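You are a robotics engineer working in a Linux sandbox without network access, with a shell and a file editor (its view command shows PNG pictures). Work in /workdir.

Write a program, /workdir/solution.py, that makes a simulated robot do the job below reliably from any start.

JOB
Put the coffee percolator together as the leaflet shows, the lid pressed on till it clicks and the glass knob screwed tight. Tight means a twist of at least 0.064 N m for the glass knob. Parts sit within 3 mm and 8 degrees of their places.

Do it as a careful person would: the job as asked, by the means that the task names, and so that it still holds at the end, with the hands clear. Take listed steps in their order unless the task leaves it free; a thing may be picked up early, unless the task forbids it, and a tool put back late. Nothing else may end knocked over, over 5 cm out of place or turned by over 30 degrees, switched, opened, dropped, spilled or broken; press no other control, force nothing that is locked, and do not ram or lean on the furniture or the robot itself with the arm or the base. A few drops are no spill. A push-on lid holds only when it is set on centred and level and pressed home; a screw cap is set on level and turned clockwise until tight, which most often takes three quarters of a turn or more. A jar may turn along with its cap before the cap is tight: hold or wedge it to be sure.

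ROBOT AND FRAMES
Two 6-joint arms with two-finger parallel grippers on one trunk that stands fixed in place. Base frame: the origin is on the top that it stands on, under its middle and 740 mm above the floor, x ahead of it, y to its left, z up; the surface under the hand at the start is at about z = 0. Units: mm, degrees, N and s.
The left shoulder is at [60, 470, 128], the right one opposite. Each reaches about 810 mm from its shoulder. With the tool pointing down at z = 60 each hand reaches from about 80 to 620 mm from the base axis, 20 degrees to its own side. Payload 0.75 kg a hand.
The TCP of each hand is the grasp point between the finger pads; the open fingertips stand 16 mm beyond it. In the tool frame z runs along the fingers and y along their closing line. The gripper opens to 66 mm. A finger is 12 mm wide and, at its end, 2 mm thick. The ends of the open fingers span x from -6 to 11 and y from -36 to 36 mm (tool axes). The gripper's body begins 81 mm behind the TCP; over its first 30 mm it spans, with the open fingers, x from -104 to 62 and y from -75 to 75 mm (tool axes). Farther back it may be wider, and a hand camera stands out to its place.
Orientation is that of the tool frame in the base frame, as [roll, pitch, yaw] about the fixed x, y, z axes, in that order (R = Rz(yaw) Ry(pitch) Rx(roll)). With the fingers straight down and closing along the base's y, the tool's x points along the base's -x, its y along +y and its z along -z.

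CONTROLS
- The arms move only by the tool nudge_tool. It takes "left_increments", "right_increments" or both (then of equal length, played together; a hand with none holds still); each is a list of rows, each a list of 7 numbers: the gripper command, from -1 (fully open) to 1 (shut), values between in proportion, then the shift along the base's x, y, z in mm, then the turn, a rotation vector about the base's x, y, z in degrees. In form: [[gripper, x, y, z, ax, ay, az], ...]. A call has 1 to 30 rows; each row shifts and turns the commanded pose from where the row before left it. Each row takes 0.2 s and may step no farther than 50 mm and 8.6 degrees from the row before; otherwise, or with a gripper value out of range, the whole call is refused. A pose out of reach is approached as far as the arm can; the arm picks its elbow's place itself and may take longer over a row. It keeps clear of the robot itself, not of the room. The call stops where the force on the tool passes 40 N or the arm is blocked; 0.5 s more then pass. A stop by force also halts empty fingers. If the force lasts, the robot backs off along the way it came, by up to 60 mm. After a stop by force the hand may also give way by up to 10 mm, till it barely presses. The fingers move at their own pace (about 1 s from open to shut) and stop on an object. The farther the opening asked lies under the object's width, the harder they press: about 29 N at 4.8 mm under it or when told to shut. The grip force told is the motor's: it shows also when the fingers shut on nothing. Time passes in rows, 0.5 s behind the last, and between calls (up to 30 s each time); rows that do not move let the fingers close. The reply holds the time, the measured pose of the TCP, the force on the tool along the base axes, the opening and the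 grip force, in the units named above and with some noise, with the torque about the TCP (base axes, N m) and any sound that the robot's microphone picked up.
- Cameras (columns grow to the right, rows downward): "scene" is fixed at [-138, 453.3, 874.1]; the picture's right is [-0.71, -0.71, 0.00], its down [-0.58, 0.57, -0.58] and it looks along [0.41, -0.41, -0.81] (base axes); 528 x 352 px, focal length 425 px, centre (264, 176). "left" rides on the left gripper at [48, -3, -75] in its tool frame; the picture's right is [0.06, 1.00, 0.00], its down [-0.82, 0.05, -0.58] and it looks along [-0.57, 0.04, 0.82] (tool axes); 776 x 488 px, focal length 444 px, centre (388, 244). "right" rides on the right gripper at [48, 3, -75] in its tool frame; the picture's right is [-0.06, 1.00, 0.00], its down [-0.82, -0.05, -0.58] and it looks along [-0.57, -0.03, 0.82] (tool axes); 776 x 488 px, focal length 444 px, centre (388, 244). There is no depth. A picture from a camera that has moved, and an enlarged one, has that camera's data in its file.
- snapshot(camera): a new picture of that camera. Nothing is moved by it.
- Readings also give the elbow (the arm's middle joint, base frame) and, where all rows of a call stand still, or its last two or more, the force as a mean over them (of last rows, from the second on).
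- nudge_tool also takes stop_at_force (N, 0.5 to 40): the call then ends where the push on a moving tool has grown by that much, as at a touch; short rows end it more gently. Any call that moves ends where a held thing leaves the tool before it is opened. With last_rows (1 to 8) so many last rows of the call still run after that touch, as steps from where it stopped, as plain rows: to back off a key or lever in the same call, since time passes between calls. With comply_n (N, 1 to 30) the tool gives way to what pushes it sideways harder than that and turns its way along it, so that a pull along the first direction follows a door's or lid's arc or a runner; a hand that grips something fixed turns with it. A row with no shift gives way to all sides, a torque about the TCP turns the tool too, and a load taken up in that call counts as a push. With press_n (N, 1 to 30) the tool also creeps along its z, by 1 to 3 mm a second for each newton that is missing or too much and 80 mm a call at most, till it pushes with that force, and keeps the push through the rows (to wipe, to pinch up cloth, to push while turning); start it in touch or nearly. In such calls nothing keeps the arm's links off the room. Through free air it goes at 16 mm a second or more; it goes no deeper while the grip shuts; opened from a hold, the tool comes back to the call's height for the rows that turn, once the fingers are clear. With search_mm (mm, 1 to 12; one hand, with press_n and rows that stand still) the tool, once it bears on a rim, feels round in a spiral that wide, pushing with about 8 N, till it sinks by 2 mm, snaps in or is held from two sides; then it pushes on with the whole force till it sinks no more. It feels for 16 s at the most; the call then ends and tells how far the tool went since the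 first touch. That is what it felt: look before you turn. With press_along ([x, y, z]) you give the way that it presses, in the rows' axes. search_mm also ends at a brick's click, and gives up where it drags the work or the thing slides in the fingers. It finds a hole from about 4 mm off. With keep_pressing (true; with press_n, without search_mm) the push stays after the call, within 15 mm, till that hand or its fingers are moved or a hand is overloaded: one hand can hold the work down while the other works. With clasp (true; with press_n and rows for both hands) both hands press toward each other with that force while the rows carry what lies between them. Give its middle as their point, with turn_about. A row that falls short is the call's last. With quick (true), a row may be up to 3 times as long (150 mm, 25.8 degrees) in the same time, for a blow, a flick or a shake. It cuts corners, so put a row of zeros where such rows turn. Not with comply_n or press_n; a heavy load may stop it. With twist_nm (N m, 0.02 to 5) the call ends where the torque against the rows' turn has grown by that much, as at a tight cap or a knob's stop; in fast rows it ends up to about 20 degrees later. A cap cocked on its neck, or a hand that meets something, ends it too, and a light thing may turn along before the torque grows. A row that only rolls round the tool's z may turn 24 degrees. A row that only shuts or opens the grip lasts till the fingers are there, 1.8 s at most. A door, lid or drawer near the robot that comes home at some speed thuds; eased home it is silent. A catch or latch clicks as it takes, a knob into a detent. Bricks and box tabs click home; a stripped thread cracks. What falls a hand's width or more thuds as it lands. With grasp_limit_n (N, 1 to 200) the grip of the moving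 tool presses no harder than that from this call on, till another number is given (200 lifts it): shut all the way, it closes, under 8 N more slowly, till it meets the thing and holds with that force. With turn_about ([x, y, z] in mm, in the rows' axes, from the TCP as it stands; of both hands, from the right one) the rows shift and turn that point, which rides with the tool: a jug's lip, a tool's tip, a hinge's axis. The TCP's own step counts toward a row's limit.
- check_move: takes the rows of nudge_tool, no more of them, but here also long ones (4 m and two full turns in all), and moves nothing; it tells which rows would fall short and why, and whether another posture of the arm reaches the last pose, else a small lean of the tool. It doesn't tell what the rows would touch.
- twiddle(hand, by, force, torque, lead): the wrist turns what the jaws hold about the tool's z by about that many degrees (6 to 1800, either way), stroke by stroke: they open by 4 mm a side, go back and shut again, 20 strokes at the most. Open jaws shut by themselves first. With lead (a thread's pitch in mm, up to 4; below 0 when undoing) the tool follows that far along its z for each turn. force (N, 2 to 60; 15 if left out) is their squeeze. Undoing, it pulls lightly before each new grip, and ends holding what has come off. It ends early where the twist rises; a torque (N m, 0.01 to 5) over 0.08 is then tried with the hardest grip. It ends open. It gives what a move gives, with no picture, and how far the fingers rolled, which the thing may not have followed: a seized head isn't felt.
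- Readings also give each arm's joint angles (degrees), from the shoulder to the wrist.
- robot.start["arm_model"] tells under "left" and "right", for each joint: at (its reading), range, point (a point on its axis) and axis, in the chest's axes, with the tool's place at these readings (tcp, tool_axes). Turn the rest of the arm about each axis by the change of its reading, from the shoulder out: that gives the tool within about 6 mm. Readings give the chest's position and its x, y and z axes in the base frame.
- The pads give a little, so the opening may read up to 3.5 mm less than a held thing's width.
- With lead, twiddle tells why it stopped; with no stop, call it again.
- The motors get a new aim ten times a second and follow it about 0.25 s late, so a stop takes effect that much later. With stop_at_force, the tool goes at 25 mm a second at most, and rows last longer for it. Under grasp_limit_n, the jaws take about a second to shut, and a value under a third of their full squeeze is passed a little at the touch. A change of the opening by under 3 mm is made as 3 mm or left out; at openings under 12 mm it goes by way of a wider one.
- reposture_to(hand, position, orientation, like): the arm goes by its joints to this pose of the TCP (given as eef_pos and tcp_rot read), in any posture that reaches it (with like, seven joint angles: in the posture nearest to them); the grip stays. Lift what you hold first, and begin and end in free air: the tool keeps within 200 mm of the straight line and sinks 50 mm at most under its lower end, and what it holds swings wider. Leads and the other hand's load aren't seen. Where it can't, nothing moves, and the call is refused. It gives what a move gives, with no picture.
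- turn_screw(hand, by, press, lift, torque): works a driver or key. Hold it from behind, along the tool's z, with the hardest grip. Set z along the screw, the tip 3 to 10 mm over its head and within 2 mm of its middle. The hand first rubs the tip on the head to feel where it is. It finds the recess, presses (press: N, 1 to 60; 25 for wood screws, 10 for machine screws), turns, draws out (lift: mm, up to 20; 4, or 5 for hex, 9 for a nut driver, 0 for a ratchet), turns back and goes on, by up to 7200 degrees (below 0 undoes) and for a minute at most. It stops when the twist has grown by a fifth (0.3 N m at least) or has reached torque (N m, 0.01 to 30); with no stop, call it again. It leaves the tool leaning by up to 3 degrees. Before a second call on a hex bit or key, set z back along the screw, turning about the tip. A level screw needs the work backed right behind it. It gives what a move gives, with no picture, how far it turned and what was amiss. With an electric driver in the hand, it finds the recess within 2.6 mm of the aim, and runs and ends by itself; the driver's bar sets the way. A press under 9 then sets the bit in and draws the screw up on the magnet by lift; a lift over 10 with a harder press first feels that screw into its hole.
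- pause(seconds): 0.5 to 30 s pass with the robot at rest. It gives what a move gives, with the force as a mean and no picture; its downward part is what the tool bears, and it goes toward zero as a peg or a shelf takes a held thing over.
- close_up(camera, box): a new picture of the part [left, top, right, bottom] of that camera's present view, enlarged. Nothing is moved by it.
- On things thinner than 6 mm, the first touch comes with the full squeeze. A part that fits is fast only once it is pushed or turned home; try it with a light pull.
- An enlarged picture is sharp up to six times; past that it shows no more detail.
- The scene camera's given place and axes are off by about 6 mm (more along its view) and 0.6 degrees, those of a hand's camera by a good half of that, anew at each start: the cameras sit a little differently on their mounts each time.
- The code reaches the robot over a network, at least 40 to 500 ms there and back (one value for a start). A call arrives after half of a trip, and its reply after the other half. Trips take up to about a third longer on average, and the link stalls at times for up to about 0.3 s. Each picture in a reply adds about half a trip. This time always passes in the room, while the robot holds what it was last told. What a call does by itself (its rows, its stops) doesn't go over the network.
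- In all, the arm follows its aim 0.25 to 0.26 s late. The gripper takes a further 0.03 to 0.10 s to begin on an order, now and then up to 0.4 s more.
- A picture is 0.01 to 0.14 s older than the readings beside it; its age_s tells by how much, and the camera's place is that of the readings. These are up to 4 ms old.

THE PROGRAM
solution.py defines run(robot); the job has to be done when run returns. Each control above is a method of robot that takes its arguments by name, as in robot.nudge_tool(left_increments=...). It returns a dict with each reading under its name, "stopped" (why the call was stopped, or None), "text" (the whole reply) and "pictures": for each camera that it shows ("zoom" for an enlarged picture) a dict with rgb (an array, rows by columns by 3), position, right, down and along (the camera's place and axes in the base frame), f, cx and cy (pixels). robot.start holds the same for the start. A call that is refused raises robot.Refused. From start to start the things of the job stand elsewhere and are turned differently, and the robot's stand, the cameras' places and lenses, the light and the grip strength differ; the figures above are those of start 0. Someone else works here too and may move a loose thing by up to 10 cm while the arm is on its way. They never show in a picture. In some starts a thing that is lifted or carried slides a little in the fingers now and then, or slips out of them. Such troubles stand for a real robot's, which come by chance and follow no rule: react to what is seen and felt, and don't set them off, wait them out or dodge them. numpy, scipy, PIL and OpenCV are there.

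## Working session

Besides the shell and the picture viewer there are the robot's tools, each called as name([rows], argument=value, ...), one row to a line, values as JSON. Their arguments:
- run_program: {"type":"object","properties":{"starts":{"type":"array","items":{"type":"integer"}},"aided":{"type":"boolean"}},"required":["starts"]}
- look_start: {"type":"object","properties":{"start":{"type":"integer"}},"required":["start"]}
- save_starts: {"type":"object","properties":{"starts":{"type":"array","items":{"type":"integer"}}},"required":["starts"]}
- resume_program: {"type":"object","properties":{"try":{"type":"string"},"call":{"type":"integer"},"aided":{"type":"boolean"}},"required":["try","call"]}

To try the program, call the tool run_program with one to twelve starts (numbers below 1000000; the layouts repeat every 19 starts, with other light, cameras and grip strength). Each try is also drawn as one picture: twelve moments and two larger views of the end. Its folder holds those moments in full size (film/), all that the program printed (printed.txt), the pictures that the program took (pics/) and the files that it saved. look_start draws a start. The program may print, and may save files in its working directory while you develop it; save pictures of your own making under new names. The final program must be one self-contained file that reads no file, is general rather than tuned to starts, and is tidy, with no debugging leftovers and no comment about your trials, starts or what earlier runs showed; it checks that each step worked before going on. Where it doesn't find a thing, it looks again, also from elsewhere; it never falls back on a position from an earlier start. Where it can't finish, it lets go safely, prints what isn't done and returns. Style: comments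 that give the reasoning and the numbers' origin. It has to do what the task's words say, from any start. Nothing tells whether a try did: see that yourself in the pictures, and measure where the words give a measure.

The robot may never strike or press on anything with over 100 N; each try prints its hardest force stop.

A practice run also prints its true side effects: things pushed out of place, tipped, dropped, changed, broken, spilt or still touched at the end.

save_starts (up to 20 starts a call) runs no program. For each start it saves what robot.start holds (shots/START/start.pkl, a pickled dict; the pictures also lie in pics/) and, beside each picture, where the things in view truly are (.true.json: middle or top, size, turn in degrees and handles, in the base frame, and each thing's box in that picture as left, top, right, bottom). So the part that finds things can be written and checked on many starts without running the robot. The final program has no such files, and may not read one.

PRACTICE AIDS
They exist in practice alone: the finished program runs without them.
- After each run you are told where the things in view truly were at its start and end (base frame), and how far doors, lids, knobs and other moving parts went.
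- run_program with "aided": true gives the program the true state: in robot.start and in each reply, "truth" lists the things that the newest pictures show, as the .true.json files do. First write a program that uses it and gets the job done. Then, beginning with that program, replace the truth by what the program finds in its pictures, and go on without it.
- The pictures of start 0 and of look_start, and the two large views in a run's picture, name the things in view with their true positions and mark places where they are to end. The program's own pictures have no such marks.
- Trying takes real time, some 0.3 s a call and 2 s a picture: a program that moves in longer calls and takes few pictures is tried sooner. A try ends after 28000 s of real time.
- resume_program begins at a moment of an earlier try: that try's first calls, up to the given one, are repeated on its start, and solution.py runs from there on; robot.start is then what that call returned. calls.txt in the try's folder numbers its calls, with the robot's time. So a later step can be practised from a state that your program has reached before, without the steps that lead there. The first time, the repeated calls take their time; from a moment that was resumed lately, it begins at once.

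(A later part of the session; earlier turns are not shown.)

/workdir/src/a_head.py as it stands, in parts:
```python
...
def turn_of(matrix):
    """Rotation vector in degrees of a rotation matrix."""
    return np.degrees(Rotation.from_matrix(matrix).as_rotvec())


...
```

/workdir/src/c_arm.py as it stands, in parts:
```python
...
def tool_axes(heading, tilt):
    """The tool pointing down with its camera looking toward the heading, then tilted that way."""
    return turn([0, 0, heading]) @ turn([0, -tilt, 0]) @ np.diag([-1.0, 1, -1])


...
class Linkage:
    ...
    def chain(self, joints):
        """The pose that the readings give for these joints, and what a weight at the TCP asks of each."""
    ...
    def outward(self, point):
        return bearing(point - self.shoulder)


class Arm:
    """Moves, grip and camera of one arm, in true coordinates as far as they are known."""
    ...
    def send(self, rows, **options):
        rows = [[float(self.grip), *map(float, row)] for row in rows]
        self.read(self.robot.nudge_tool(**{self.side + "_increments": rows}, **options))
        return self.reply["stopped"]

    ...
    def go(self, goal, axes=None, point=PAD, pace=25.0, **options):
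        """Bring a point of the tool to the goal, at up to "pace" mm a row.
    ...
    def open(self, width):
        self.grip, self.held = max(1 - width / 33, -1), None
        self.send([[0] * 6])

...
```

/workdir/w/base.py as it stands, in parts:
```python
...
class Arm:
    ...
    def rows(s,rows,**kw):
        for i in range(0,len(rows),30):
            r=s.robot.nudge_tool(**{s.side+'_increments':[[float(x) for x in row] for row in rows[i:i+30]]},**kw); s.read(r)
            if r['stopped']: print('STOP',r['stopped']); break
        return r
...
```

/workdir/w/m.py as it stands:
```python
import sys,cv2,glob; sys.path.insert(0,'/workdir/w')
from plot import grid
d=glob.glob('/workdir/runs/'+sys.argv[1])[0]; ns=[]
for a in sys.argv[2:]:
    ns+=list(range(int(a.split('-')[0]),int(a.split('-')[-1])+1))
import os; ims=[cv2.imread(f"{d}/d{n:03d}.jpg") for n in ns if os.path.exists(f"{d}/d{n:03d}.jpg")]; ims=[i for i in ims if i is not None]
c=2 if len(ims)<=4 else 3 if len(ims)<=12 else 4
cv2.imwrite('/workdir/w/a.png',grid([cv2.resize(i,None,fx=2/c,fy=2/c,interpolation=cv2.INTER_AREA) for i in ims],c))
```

```bash
cd /workdir; python3 -c "
import pickle,numpy as np
np.set_printoptions(precision=2,suppress=True,linewidth=170)
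o=pickle.load(open('runs/012_start3/out.pkl','rb'))
for side in ('left','right'):
  for tag in ('inc+','inc-','re1','re3','re0','dith','roll','all'):
    r=[x for x in o if x[0]==side and x[1]==tag]
    print(side,tag)
    print('  aim',np.array([x[2][3] for x in r]))
    for j in ((3,4) if tag!='all' else range(6)): print('  q%d '%j,np.array([x[3][j]-(x[2][j] if not tag.startswith('inc') else 0) for x in r]))
    if not tag.startswith('inc'): print('  dt',r[-1][5]-r[-2][5])
"
```

```text
left inc+
  aim [0.   0.08 0.16 0.24 0.32 0.4  0.48 0.56 0.64 0.72 0.8  0.88 0.96 1.04 1.12 1.2 ]
  q3  [1.86 1.86 1.86 1.78 1.79 1.79 2.55 2.55 2.52 2.52 2.52 2.52 2.69 2.73 2.73 2.73]
  q4  [1.59 1.59 1.59 1.84 1.84 1.84 2.01 2.01 2.24 2.22 2.22 2.22 2.62 2.73 2.73 2.73]
left inc-
  aim [ 1.28  1.2   1.12  1.04  0.96  0.88  0.8   0.72  0.64  0.56  0.48  0.4   0.32  0.24  0.16  0.08  0.   -0.08 -0.16 -0.24 -0.32 -0.4  -0.48 -0.56]
  q3  [2.73 2.73 2.73 2.73 2.85 2.73 2.85 2.85 2.41 2.28 2.39 2.24 2.24 2.24 2.24 2.25 1.75 1.75 1.55 1.55 1.55 1.55 1.52 1.48]
  q4  [2.73 2.73 2.73 2.73 2.68 2.14 2.35 2.35 2.28 2.33 2.4  2.12 2.12 2.12 2.12 1.8  1.7  1.7  1.5  1.5  1.5  1.5  1.27 1.18]
left re1
  aim [ 0.   0.   0.   0.   0.1  0.2 -0.1 -0.2  0.   0. ]
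  q3  [1.61 1.92 1.43 1.76 1.54 1.99 1.89 1.58 1.79 1.45]
  q4  [1.36 1.42 1.51 1.49 1.7  1.43 1.09 1.38 1.19 1.37]
  dt 1.2000000000000028
left re3
  aim [ 0.   0.   0.   0.   0.1  0.2 -0.1 -0.2  0.   0. ]
  q3  [1.64 1.87 1.48 1.9  1.35 1.34 1.49 1.55 1.98 1.49]
  q4  [1.68 1.46 1.31 1.23 1.29 1.4  1.37 1.38 1.43 1.7 ]
  dt 1.6000000000000085
left re0
  aim [ 0.   0.   0.   0.   0.1  0.2 -0.1 -0.2  0.   0. ]
  q3  [1.44 1.43 1.43 1.65 1.62 1.57 1.31 1.49 1.52 1.48]
  q4  [1.6  1.3  1.31 1.46 1.24 1.38 1.01 1.28 1.58 1.36]
  dt 1.0
left dith
  aim [ 0.   0.   0.   0.   0.1  0.2 -0.1 -0.2  0.   0. ]
  q3  [1.72 1.65 1.81 1.71 1.69 1.84 1.87 1.61 1.62 1.36]
  q4  [1.64 1.68 1.1  1.2  1.59 1.19 1.14 1.32 0.99 1.52]
  dt 2.799999999999997
left roll
  aim [ 0.   0.   0.   0.   0.1  0.2 -0.1 -0.2  0.   0. ]
  q3  [1.6  1.79 1.72 1.34 1.62 1.65 1.55 1.5  1.6  1.45]
  q4  [1.18 1.52 1.09 1.5  1.31 1.19 1.19 1.43 1.44 1.08]
  dt 1.8000000000000114
left all
  aim [0.  0.  0.  0.  0.1 0.2]
  q0  [-0.78 -0.75 -0.72 -0.94 -0.92 -0.75]
  q1  [0.43 0.52 0.74 0.56 0.47 0.52]
  q2  [-1.04 -0.97 -1.24 -1.19 -0.9  -1.03]
  q3  [1.22 1.31 1.35 1.53 1.5  1.14]
  q4  [1.4  1.52 1.13 1.31 1.09 1.27]
  q5  [-1.59 -1.76 -1.77 -2.08 -1.98 -1.52]
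  dt 1.6000000000000227
right inc+
  aim [0.   0.08 0.16 0.24 0.32 0.4  0.48 0.56 0.64 0.72 0.8  0.88 0.96 1.04 1.12 1.2 ]
  q3  [-2.14 -2.14 -2.14 -2.14 -1.85 -1.91 -1.91 -1.91 -1.91 -1.91 -1.74 -1.62 -1.62 -1.61 -1.61 -1.37]
  q4  [2.01 2.01 2.01 2.01 2.61 2.74 2.74 2.74 2.74 2.74 2.74 2.91 2.91 3.02 3.02 3.07]
right inc-
  aim [ 1.28  1.2   1.12  1.04  0.96  0.88  0.8   0.72  0.64  0.56  0.48  0.4   0.32  0.24  0.16  0.08  0.   -0.08 -0.16 -0.24 -0.32 -0.4  -0.48 -0.56]
  q3  [-1.37 -1.37 -1.37 -1.36 -1.36 -1.36 -1.36 -1.8  -1.93 -1.93 -1.93 -1.93 -2.15 -2.14 -2.14 -2.14 -2.61 -2.24 -2.66 -2.65 -2.65 -2.65 -2.65 -3.03]
  q4  [3.09 3.09 3.09 3.09 3.09 3.07 3.07 2.98 2.94 2.94 2.94 2.94 2.86 2.86 2.86 2.86 2.15 2.39 2.38 2.38 2.38 2.38 2.38 1.7 ]
right re1
  aim [ 0.   0.   0.   0.   0.1  0.2 -0.1 -0.2  0.   0. ]
  q3  [-2.53 -2.46 -2.57 -2.83 -2.61 -2.8  -2.68 -2.5  -2.3  -2.49]
  q4  [1.98 1.98 2.06 2.22 1.95 2.17 2.2  1.99 2.4  2.22]
  dt 1.3000000000000114
right re3
  aim [ 0.   0.   0.   0.   0.1  0.2 -0.1 -0.2  0.   0. ]
  q3  [-2.28 -2.62 -2.25 -2.74 -2.79 -2.2  -2.42 -2.36 -2.57 -2.72]
  q4  [2.17 2.04 1.99 2.53 2.48 2.62 2.43 2.12 2.41 2.27]
  dt 1.6999999999999886
right re0
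  aim [ 0.   0.   0.   0.   0.1  0.2 -0.1 -0.2  0.   0. ]
  q3  [-2.52 -2.68 -2.74 -2.31 -2.37 -2.69 -2.92 -2.57 -2.51 -2.7 ]
  q4  [2.54 2.68 2.51 2.59 2.4  2.22 2.57 2.27 2.47 2.28]
  dt 1.0999999999999943
right dith
  aim [ 0.   0.   0.   0.   0.1  0.2 -0.1 -0.2  0.   0. ]
  q3  [-2.17 -2.63 -2.52 -2.43 -2.31 -2.23 -2.37 -2.56 -2.28 -2.46]
  q4  [2.21 2.51 2.58 2.46 2.19 2.53 2.33 2.55 2.36 2.23]
  dt 2.9000000000000057
right roll
  aim [ 0.   0.   0.   0.   0.1  0.2 -0.1 -0.2  0.   0. ]
  q3  [-2.49 -2.25 -2.6  -2.43 -2.51 -2.58 -2.45 -2.29 -2.46 -2.29]
  q4  [2.18 2.43 2.31 2.07 2.49 2.39 2.41 2.53 2.25 2.39]
  dt 1.7000000000000455
right all
  aim [0.  0.  0.  0.  0.1 0.2]
  q0  [0.22 0.39 0.36 0.38 0.35 0.41]
  q1  [-0.07  0.16  0.11 -0.01  0.01  0.09]
  q2  [-1.53 -1.98 -1.9  -1.92 -1.61 -1.64]
  q3  [-2.26 -2.42 -2.35 -2.63 -2.54 -2.56]
  q4  [2.16 2.34 2.32 2.48 2.33 2.2 ]
  q5  [1.86 2.38 2.23 2.42 2.6  2.42]
  dt 1.6000000000000227
```

```bash
cd /workdir; python3 -c "
import pickle,numpy as np
np.set_printoptions(precision=2,suppress=True,linewidth=170)
o=pickle.load(open('runs/012_start3/out.pkl','rb'))
for side in ('left','right'):
  for tag in ('inc+','re1','re3'):
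    r=[x for x in o if x[0]==side and x[1]==tag]
    print(side,tag)
    for j in range(6): print('  q%d '%j,np.array([x[3][j]-(x[2][j] if not tag.startswith('inc') else 0) for x in r]))
    for j in range(3): print('  p%d '%j,np.array([x[4][j]-r[0][4][j] for x in r]))
  r=[x for x in o if x[0]==side and x[1] in ('re1','re3','re0','dith','roll')]
  Q=np.array([x[3]-x[2] for x in r]); print(Q.std(0)); print(np.corrcoef(Q.T))
  print('autocorr',[np.corrcoef(Q[1:,j],Q[:-1,j])[0,1].round(2) for j in range(6)])
"
```

```text
left inc+
  q0  [-0.55 -0.55 -0.55 -0.54 -0.55 -0.55 -0.59 -0.59 -0.58 -0.58 -0.58 -0.58 -0.53 -0.52 -0.52 -0.52]
  q1  [0.83 0.83 0.83 0.83 0.83 0.83 0.81 0.81 0.82 0.82 0.82 0.82 0.83 0.85 0.85 0.85]
  q2  [-0.58 -0.58 -0.58 -0.59 -0.58 -0.58 -0.56 -0.56 -0.58 -0.56 -0.56 -0.56 -0.59 -0.64 -0.64 -0.64]
  q3  [1.86 1.86 1.86 1.78 1.79 1.79 2.55 2.55 2.52 2.52 2.52 2.52 2.69 2.73 2.73 2.73]
  q4  [1.59 1.59 1.59 1.84 1.84 1.84 2.01 2.01 2.24 2.22 2.22 2.22 2.62 2.73 2.73 2.73]
  q5  [-1.61 -1.61 -1.61 -1.64 -1.66 -1.66 -1.75 -1.75 -1.72 -1.72 -1.72 -1.72 -1.58 -1.6  -1.6  -1.6 ]
  p0  [ 0.   0.   0.  -0.5 -0.6 -0.6  0.9  0.9  0.6  0.6  0.6  0.6  0.9  1.   1.   1. ]
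  p1  [0.  0.  0.  0.6 0.6 0.6 1.9 1.9 2.5 2.5 2.5 2.5 3.8 4.  4.  4. ]
  p2  [ 0.   0.   0.  -0.3 -0.3 -0.3 -0.9 -0.9 -1.2 -1.3 -1.3 -1.3 -1.8 -1.9 -1.9 -1.9]
left re1
  q0  [-0.54 -0.57 -0.57 -0.58 -0.59 -0.55 -0.62 -0.61 -0.54 -0.57]
  q1  [0.78 0.79 0.83 0.79 0.82 0.88 0.83 0.79 0.81 0.83]
  q2  [-0.54 -0.49 -0.57 -0.52 -0.6  -0.67 -0.6  -0.5  -0.56 -0.54]
  q3  [1.61 1.92 1.43 1.76 1.54 1.99 1.89 1.58 1.79 1.45]
  q4  [1.36 1.42 1.51 1.49 1.7  1.43 1.09 1.38 1.19 1.37]
  q5  [-1.64 -2.01 -1.91 -2.02 -1.96 -1.89 -2.08 -1.83 -1.74 -1.66]
  p0  [ 0.   0.5 -0.8 -0.1 -0.8  1.3  0.5 -0.9  0.8 -0.6]
  p1  [ 0.   0.6  0.   0.5  0.9  0.8 -1.3 -0.8 -0.4 -0.3]
  p2  [ 0.  -0.6 -0.3 -0.5 -0.6 -0.6  0.5  0.1  0.1 -0.3]
left re3
  q0  [-0.55 -0.55 -0.6  -0.57 -0.57 -0.55 -0.56 -0.55 -0.56 -0.54]
  q1  [0.8  0.81 0.83 0.8  0.79 0.82 0.81 0.79 0.84 0.79]
  q2  [-0.56 -0.54 -0.61 -0.52 -0.52 -0.57 -0.73 -0.71 -0.79 -0.63]
  q3  [1.64 1.87 1.48 1.9  1.35 1.34 1.49 1.55 1.98 1.49]
  q4  [1.68 1.46 1.31 1.23 1.29 1.4  1.37 1.38 1.43 1.7 ]
  q5  [-1.67 -1.7  -1.8  -1.91 -1.67 -1.52 -1.56 -1.53 -1.72 -1.59]
  p0  [ 0.   0.9 -0.2  1.1 -0.3 -0.1  0.1  0.1  1.5 -0.3]
  p1  [ 0.  -0.3 -1.5 -0.9 -0.9 -0.4 -2.  -2.2 -1.2 -0.3]
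  p2  [ 0.  -0.   0.7  0.3  0.4  0.1  1.8  2.   1.4  0.6]
[0.02 0.02 0.09 0.18 0.18 0.21]
[[ 1.   -0.05 -0.14 -0.23  0.18  0.35]
 [-0.05  1.   -0.37  0.14  0.18 -0.04]
 [-0.14 -0.37  1.    0.   -0.08 -0.12]
 [-0.23  0.14  0.    1.   -0.11 -0.38]
 [ 0.18  0.18 -0.08 -0.11  1.    0.38]
 [ 0.35 -0.04 -0.12 -0.38  0.38  1.  ]]
autocorr [np.float64(0.3), np.float64(-0.07), np.float64(0.69), np.float64(0.06), np.float64(0.02), np.float64(0.57)]
right inc+
  q0  [0.81 0.81 0.81 0.81 0.8  0.82 0.82 0.82 0.82 0.82 0.84 0.85 0.85 0.85 0.87 0.82]
  q1  [0.47 0.47 0.47 0.47 0.48 0.51 0.51 0.51 0.51 0.51 0.46 0.5  0.5  0.53 0.53 0.51]
  q2  [-1.04 -1.04 -1.04 -1.04 -1.02 -1.09 -1.09 -1.09 -1.09 -1.09 -0.98 -1.04 -1.04 -1.09 -1.08 -1.03]
  q3  [-2.14 -2.14 -2.14 -2.14 -1.85 -1.91 -1.91 -1.91 -1.91 -1.91 -1.74 -1.62 -1.62 -1.61 -1.61 -1.37]
  q4  [2.01 2.01 2.01 2.01 2.61 2.74 2.74 2.74 2.74 2.74 2.74 2.91 2.91 3.02 3.02 3.07]
  q5  [2.17 2.17 2.17 2.17 2.08 2.13 2.13 2.13 2.13 2.13 2.15 2.18 2.18 2.27 2.29 2.11]
  p0  [ 0.   0.   0.   0.  -1.5 -1.6 -1.6 -1.6 -1.6 -1.6 -2.4 -2.9 -2.9 -3.1 -3.2 -3.6]
  p1  [ 0.   0.   0.   0.  -1.5 -1.6 -1.6 -1.6 -1.6 -1.6 -1.8 -1.9 -1.9 -2.  -2.  -2.2]
  p2  [ 0.   0.   0.   0.  -1.  -1.  -1.  -1.  -1.  -1.  -1.2 -1.3 -1.3 -1.5 -1.5 -1.6]
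right re1
  q0  [0.83 0.8  0.81 0.83 0.82 0.85 0.84 0.81 0.77 0.81]
  q1  [0.52 0.51 0.5  0.52 0.48 0.45 0.48 0.49 0.52 0.48]
  q2  [-1.08 -1.05 -1.05 -1.1  -1.   -0.99 -1.03 -1.02 -1.1  -1.06]
  q3  [-2.53 -2.46 -2.57 -2.83 -2.61 -2.8  -2.68 -2.5  -2.3  -2.49]
  q4  [1.98 1.98 2.06 2.22 1.95 2.17 2.2  1.99 2.4  2.22]
  q5  [2.38 2.23 2.21 2.46 2.28 2.26 2.44 2.28 2.21 2.35]
  p0  [ 0.   0.   0.1  0.5 -0.2 -0.6  0.4  0.8 -0.7 -0.3]
  p1  [ 0.  -0.1 -0.4 -0.9 -0.5 -1.5 -0.8  0.1 -1.  -0.8]
  p2  [ 0.  -0.1 -0.2 -0.4 -0.3 -0.6 -0.3  0.1 -0.4 -0.2]
right re3
  q0  [0.81 0.82 0.8  0.84 0.87 0.82 0.8  0.8  0.82 0.83]
  q1  [0.48 0.5  0.5  0.46 0.5  0.49 0.53 0.48 0.48 0.5 ]
  q2  [-1.04 -1.05 -1.08 -0.99 -1.07 -1.08 -1.11 -0.98 -1.06 -1.08]
  q3  [-2.28 -2.62 -2.25 -2.74 -2.79 -2.2  -2.42 -2.36 -2.57 -2.72]
  q4  [2.17 2.04 1.99 2.53 2.48 2.62 2.43 2.12 2.41 2.27]
  q5  [2.32 2.34 2.21 2.41 2.51 2.27 2.54 2.45 2.58 2.4 ]
  p0  [ 0.   1.   0.3  0.4  0.1 -1.7  0.6  1.1  0.4  0.9]
  p1  [ 0.   0.1  0.7 -1.6 -1.3 -1.4 -0.4  0.2 -0.9 -0.5]
  p2  [ 0.  -0.1  0.4 -0.9 -0.8 -0.7 -0.3 -0.1 -0.4 -0.2]
[0.02 0.03 0.16 0.18 0.19 0.18]
[[ 1.   -0.02  0.08 -0.3  -0.07  0.2 ]
 [-0.02  1.   -0.2   0.13 -0.03  0.13]
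 [ 0.08 -0.2   1.   -0.35 -0.32  0.1 ]
 [-0.3   0.13 -0.35  1.   -0.02 -0.34]
 [-0.07 -0.03 -0.32 -0.02  1.    0.13]
 [ 0.2   0.13  0.1  -0.34  0.13  1.  ]]
autocorr [np.float64(0.24), np.float64(0.25), np.float64(0.92), np.float64(0.09), np.float64(0.36), np.float64(0.39)]
```

```bash
cd /workdir; cat src/a_head.py src/b_vision.py src/c_arm.py > solution.py; cat >> solution.py <<'E'

import pickle
def run(robot):
    out=[]
    arms=[Arm(robot,"left"),Arm(robot,"right")]
    for arm in arms:
        p=np.array([230,200*arm.sign,240.]); arm.go(p,tool_axes(arm.linkage.outward(p)+60*arm.sign,-15))
    for arm in arms:
        p=np.array([200,10,230.]); ax=tool_axes(arm.linkage.outward(p)+165*arm.sign,-28)
        arm.go(p,ax); arm.go(p-[0,0,30],ax)
        mid=arm.joints-arm.bias
        def aims(tag,path,**k):
            place,axes,_=arm.linkage.chain(arm.aim); rows=[]
            for d in path:
                arm.aim=mid+np.array(d); p2,a2,_=arm.linkage.chain(arm.aim)
                rows.append(np.r_[p2-place,turn_of(a2@axes.T)]); place,axes=p2,a2
            arm.send(rows,**k)
            out.append((arm.side,tag,arm.aim-mid,arm.joints-mid,arm.linkage.chain(arm.joints)[0],arm.reply["clock"],arm.reply[arm.side+"_wrist_force"]))
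        S=lambda a:np.array([0,a,0,0,0,0.])
        aims("zero",[S(0)])
        for n in (1,4,12):
            for k in range(5):
                aims("sh%d"%n,[S(a) for a in np.linspace(0,1.8,n+1)[1:]])
                aims("sh%d"%n,[S(a) for a in np.linspace(1.8,0,n+1)[1:]])
        for k in range(6): aims("still",[S(0)]*3)
        for k in range(3):
            aims("sf",[S(a) for a in np.linspace(0,1.8,5)[1:]],stop_at_force=12)
            aims("sf",[S(a) for a in np.linspace(1.8,0,5)[1:]],stop_at_force=12)
        for j in (0,2):
            for a in list(np.arange(0,1.01,.07))+list(np.arange(1,-.4,-.07)): aims("j%d"%j,[np.eye(6)[j]*a])
            aims("zero",[S(0)])
        p=np.array([230,200*arm.sign,240.]); arm.go(p,tool_axes(arm.linkage.outward(p)+60*arm.sign,-15))
    pickle.dump(out,open("out.pkl","wb"))
E
```

```text
(no output)
```

run_program(starts=[3])

```text
start 3: the program ran to its end; ended at 291 s after 238 calls; force stops 0; side effects: none; picture: runs/013_start3/film.png
truly, at the start (base frame, mm): percolator pot middle [189.0, 12.0, 68.0], turned 23.0 degrees; pump stem middle [278.0, 207.0, 73.0], turned -90.0 degrees; coil spring middle [132.0, 195.0, 13.0], turned 25.0 degrees; coffee basket middle [98.0, -175.0, 26.0], turned -94.0 degrees; mesh filter middle [115.0, 267.0, 13.0], turned 171.0 degrees; water spreader middle [228.0, 295.0, 15.0], turned -90.0 degrees; percolator lid middle [228.0, -180.0, 21.0], turned -80.0 degrees; glass knob middle [154.0, -333.0, 16.0], turned 143.0 degrees; percolator leaflet middle [465.0, 143.0, 133.0], turned -87.0 degrees; pump tray middle [193.0, 257.0, 7.0], turned -90.0 degrees; basket tray middle [169.0, -212.0, 6.0], turned -94.0 degrees
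truly, at the end (base frame, mm): percolator pot middle [189.0, 12.0, 68.0], turned 23.0 degrees; pump stem middle [278.0, 207.0, 73.0], turned -90.0 degrees; coil spring middle [132.0, 195.0, 13.0], turned 25.0 degrees; coffee basket middle [98.0, -175.0, 26.0], turned -94.0 degrees; mesh filter middle [115.0, 267.0, 13.0], turned 171.0 degrees; water spreader middle [228.0, 295.0, 15.0], turned -90.0 degrees; percolator lid middle [228.0, -180.0, 21.0], turned -80.0 degrees; glass knob middle [154.0, -333.0, 16.0], turned 143.0 degrees; basket tray middle [169.0, -212.0, 6.0], turned -94.0 degrees; pump tray middle [193.0, 257.0, 7.0], turned -90.0 degrees; percolator leaflet middle [465.0, 143.0, 133.0], turned -87.0 degrees
```

```bash
cd /workdir; python3 -c "
import pickle,numpy as np
np.set_printoptions(precision=2,suppress=True,linewidth=250)
o=pickle.load(open('runs/013_start3/out.pkl','rb'))
for side in ('left','right'):
  for tag in ('sh1','sh4','sh12','still','sf'):
    r=[x for x in o if x[0]==side and x[1]==tag]
    print(side,tag)
    for j in (1,2,3,4): print('  q%d '%j,np.array([x[3][j] for x in r]))
    print('  fz',np.array([x[6][2] for x in r]))
  for j in (0,2):
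    r=[x for x in o if x[0]==side and x[1]=='j%d'%j]
    for k in (j,3,4): print('  q%d '%k,np.array([x[3][k] for x in r]))
"
```

```text
left sh1
  q1  [1.78 1.5  1.91 1.49 1.89 1.52 2.   1.4  2.16 1.71]
  q2  [-0.57 -0.65 -0.56 -0.56 -0.63 -0.66 -0.62 -0.56 -0.75 -0.8 ]
  q3  [1.58 1.56 1.92 1.69 1.7  1.79 1.79 2.08 1.83 1.79]
  q4  [1.45 1.73 1.74 1.7  1.47 1.85 1.75 1.46 1.93 1.8 ]
  fz [ 2.1 -0.9 -0.8 -1.1  0.5 -0.6 -0.1 -0.9  0.  -1.1]
left sh4
  q1  [1.91 1.65 1.95 1.32 2.06 1.32 1.95 1.16 1.91 1.45]
  q2  [-0.73 -0.72 -0.62 -0.66 -0.68 -0.68 -0.51 -0.52 -0.59 -0.67]
  q3  [1.84 1.96 1.69 1.89 1.87 1.89 2.01 1.71 1.69 1.72]
  q4  [1.4  1.72 1.73 1.6  1.62 1.62 1.5  1.57 1.52 1.74]
  fz [ 0.9 -2.2 -0.2 -0.5 -0.6  0.  -0.7 -0.1 -0.4 -0.2]
left sh12
  q1  [1.99 1.46 2.19 1.5  2.07 1.57 2.08 1.49 1.92 1.31]
  q2  [-0.57 -0.72 -0.64 -0.73 -0.74 -0.72 -0.75 -0.64 -0.69 -0.7 ]
  q3  [1.84 1.88 1.83 1.81 1.99 1.64 1.87 2.04 2.02 1.85]
  q4  [1.37 1.84 1.68 1.62 1.74 1.8  1.67 1.78 1.61 1.55]
  fz [ 1.2 -0.8 -0.2 -0.3 -0.3 -0.9 -0.2 -1.1  0.1  0.1]
left still
  q1  [1.32 1.32 1.32 1.32 1.32 1.32]
  q2  [-0.73 -0.73 -0.73 -0.73 -0.73 -0.73]
  q3  [1.72 1.72 1.72 1.72 1.72 1.72]
  q4  [1.61 1.61 1.61 1.61 1.61 1.61]
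  fz [ 0.5  0.9  0.6  0.2 -0.6  0.9]
left sf
  q1  [1.92 1.49 2.04 1.46 1.92 1.69]
  q2  [-0.7  -0.65 -0.74 -0.74 -0.61 -0.7 ]
  q3  [1.87 1.83 1.88 1.95 1.76 1.96]
  q4  [1.46 1.65 1.69 1.72 1.3  1.67]
  fz [ 0.5 -0.6  0.  -1.   1.1 -1.4]
  q0  [-0.58 -0.58 -0.57 -0.59 -0.61 -0.42 -0.43 -0.44 -0.29 -0.29 -0.29 -0.29 -0.15 -0.09 -0.04  0.08  0.09  0.09  0.09  0.09  0.12  0.1   0.11  0.11  0.11  0.1  -0.1  -0.1  -0.21 -0.21 -0.42 -0.46 -0.47 -0.5  -0.7 ]
  q3  [1.8  1.8  1.73 1.69 1.61 1.46 1.86 1.88 1.82 1.88 1.88 1.88 1.9  1.97 1.95 1.94 1.93 1.93 1.93 1.93 1.7  1.71 1.7  1.7  1.7  1.7  1.84 1.84 1.73 1.73 1.85 1.98 1.96 1.98 1.93]
  q4  [1.71 1.71 1.67 1.7  1.7  1.72 2.01 2.11 2.03 1.93 1.93 1.93 1.92 1.87 1.88 1.87 1.87 1.87 1.87 1.87 1.82 1.82 1.82 1.82 1.82 1.4  1.38 1.38 1.18 1.18 1.17 1.1  1.9  1.9  1.94]
  q2  [-0.72 -0.72 -0.77 -0.73 -0.56 -0.47 -0.41 -0.37 -0.37 -0.32 -0.32 -0.27 -0.1  -0.1  -0.06 -0.06 -0.06 -0.06 -0.12 -0.08 -0.11 -0.1  -0.36 -0.27 -0.33 -0.33 -0.33 -0.31 -0.34 -0.31 -0.38 -0.39 -0.67 -0.71 -0.75]
  q3  [1.83 1.83 1.78 1.81 1.68 1.79 1.72 1.81 1.81 1.78 1.78 1.72 1.67 1.67 1.68 1.68 1.68 1.68 1.73 1.64 1.75 1.76 1.69 1.75 2.01 2.01 2.01 1.76 1.81 1.81 1.94 1.94 1.94 1.85 1.96]
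  q4  [1.97 1.97 2.   1.76 1.57 1.51 1.37 1.54 1.54 1.49 1.49 1.6  1.6  1.6  1.47 1.47 1.47 1.47 1.58 1.7  1.86 1.86 2.07 1.68 1.5  1.5  1.5  1.56 1.67 1.67 1.68 1.69 1.76 1.91 1.85]
right sh1
  q1  [1.43 1.28 1.63 1.28 1.33 1.25 1.6  1.46 1.7  1.39]
  q2  [-1.15 -1.23 -1.28 -1.23 -1.04 -1.   -1.02 -1.06 -0.99 -1.12]
  q3  [-2.35 -2.26 -2.43 -2.28 -2.41 -2.24 -2.36 -2.37 -2.31 -2.24]
  q4  [2.16 2.21 2.27 2.52 2.02 2.44 2.28 2.56 2.06 2.31]
  fz [ 1.2 -0.4  1.3 -0.5  1.3 -0.8  1.3 -1.8 -0.8 -0.4]
right sh4
  q1  [1.54 1.36 1.45 1.06 1.38 1.3  1.58 1.14 1.57 1.34]
  q2  [-1.09 -1.09 -1.09 -0.88 -1.   -1.01 -1.01 -0.97 -1.02 -1.09]
  q3  [-2.43 -2.22 -2.24 -2.37 -2.42 -2.39 -2.6  -2.51 -2.41 -2.17]
  q4  [2.05 2.53 2.   2.15 2.03 2.45 1.99 2.43 2.29 2.35]
  fz [ 0.3 -1.1  1.6 -1.5  1.  -2.7 -0.5 -1.6 -0.3 -0.2]
right sh12
  q1  [1.71 1.15 1.57 1.07 1.68 1.02 1.68 1.27 1.7  1.08]
  q2  [-1.05 -1.04 -1.   -1.06 -0.96 -1.   -1.   -1.01 -1.01 -0.99]
  q3  [-2.38 -2.2  -2.5  -2.13 -2.33 -2.37 -2.41 -2.32 -2.55 -2.29]
  q4  [1.98 2.06 2.14 2.28 2.24 2.09 1.94 2.51 2.21 2.16]
  fz [-0.5  0.3  1.  -0.2  0.6 -0.6 -0.1 -1.5 -0.8 -0.4]
right still
  q1  [1.08 1.08 1.06 1.06 1.06 1.06]
  q2  [-0.99 -0.99 -0.96 -0.96 -0.96 -0.96]
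  q3  [-2.29 -2.29 -2.29 -2.29 -2.29 -2.29]
  q4  [2.16 2.16 2.15 2.15 2.15 2.15]
  fz [ 0.   0.2 -0.2  0.8  0.1  0.4]
right sf
  q1  [1.55 1.2  1.56 1.11 1.46 1.18]
  q2  [-0.99 -1.03 -0.84 -0.92 -0.92 -0.97]
  q3  [-2.22 -2.48 -2.47 -2.37 -2.17 -2.29]
  q4  [2.02 2.34 1.99 2.24 1.95 2.35]
  fz [-0.3  0.   0.4  0.1  1.8 -0.8]
  q0  [0.69 0.69 0.72 0.72 0.7  0.73 0.79 0.79 0.89 0.93 0.96 1.   1.17 1.31 1.35 1.39 1.39 1.4  1.38 1.35 1.35 1.38 1.35 1.35 1.29 1.26 1.26 1.11 1.01 1.04 0.83 0.82 0.79 0.56 0.56]
  q3  [-2.29 -2.29 -2.45 -2.47 -2.44 -2.42 -2.4  -2.4  -2.4  -2.37 -2.4  -2.4  -2.39 -2.41 -2.43 -2.56 -2.56 -2.56 -2.55 -2.43 -2.43 -2.44 -2.28 -2.23 -2.16 -2.19 -2.19 -2.21 -2.14 -2.15 -2.09 -2.14 -2.21 -2.08 -2.13]
  q4  [2.35 2.35 2.16 2.04 2.18 2.09 2.12 2.12 2.14 2.13 2.46 2.1  2.12 2.27 2.25 2.2  2.2  2.2  2.21 2.25 2.25 2.25 2.19 2.23 2.1  2.21 2.21 2.19 2.33 2.09 2.11 2.1  2.16 2.3  2.28]
  q2  [-0.85 -0.85 -0.85 -0.9  -0.89 -0.8  -0.8  -0.8  -0.83 -0.83 -0.7  -0.53 -0.5  -0.49 -0.47 -0.47 -0.47 -0.42 -0.41 -0.39 -0.42 -0.42 -0.4  -0.48 -0.43 -0.46 -0.47 -0.61 -0.64 -0.64 -0.95 -0.98 -0.98 -1.06 -1.1 ]
  q3  [-2.17 -2.17 -2.17 -2.19 -2.18 -2.63 -2.63 -2.63 -2.59 -2.59 -2.56 -2.34 -2.21 -2.52 -2.57 -2.57 -2.57 -2.62 -2.6  -2.69 -2.61 -2.61 -2.71 -2.67 -2.62 -2.6  -2.65 -2.55 -2.22 -2.22 -2.28 -2.17 -2.17 -2.17 -2.18]
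  q4  [2.13 2.13 2.13 1.93 1.92 2.3  2.3  2.3  2.22 2.22 2.06 2.06 2.07 2.18 2.16 2.16 2.16 2.23 2.42 2.29 2.32 2.32 2.5  2.22 2.1  2.23 2.46 2.55 2.48 2.48 2.54 2.48 2.48 2.56 2.61]
```

```bash
cd /workdir; python3 w/m.py 011_start3 13 14 28 29 30 31
```

```text
(no output)
```

View /workdir/w/a.png

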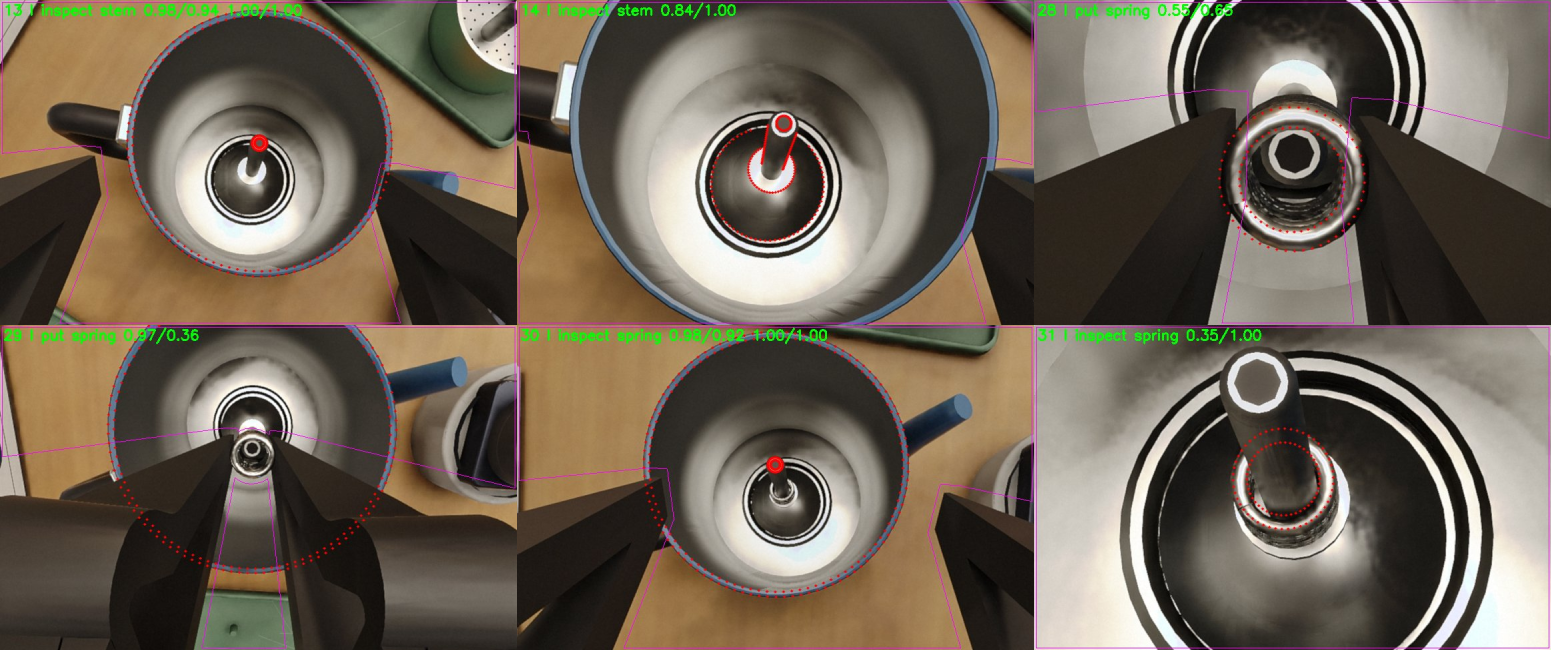

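```bash
cd /workdir; python3 -c "
import cv2,numpy as np
a=cv2.imread('runs/011_start3/d013.jpg'); b=cv2.imread('runs/011_start3/d030.jpg')
a=cv2.resize(a[0:440,170:620],None,fx=2,fy=2,interpolation=cv2.INTER_CUBIC); b=cv2.resize(b[0:440,170:620],None,fx=2,fy=2,interpolation=cv2.INTER_CUBIC)
cv2.imwrite('w/a.png',np.hstack([a,b]))"; cat runs/011_start3/pics/336_zoom.json | cut -c1-900
```

```text
{"position": [115.9, 243.6, 304.3], "right": [0.9462, 0.3231, 0.0193], "down": [0.1802, -0.5753, 0.7978], "along": [0.2689, -0.7514, -0.6026], "f": 1015.2, "cx": 423.9, "cy": 147.0, "age_s": 0.046}
```

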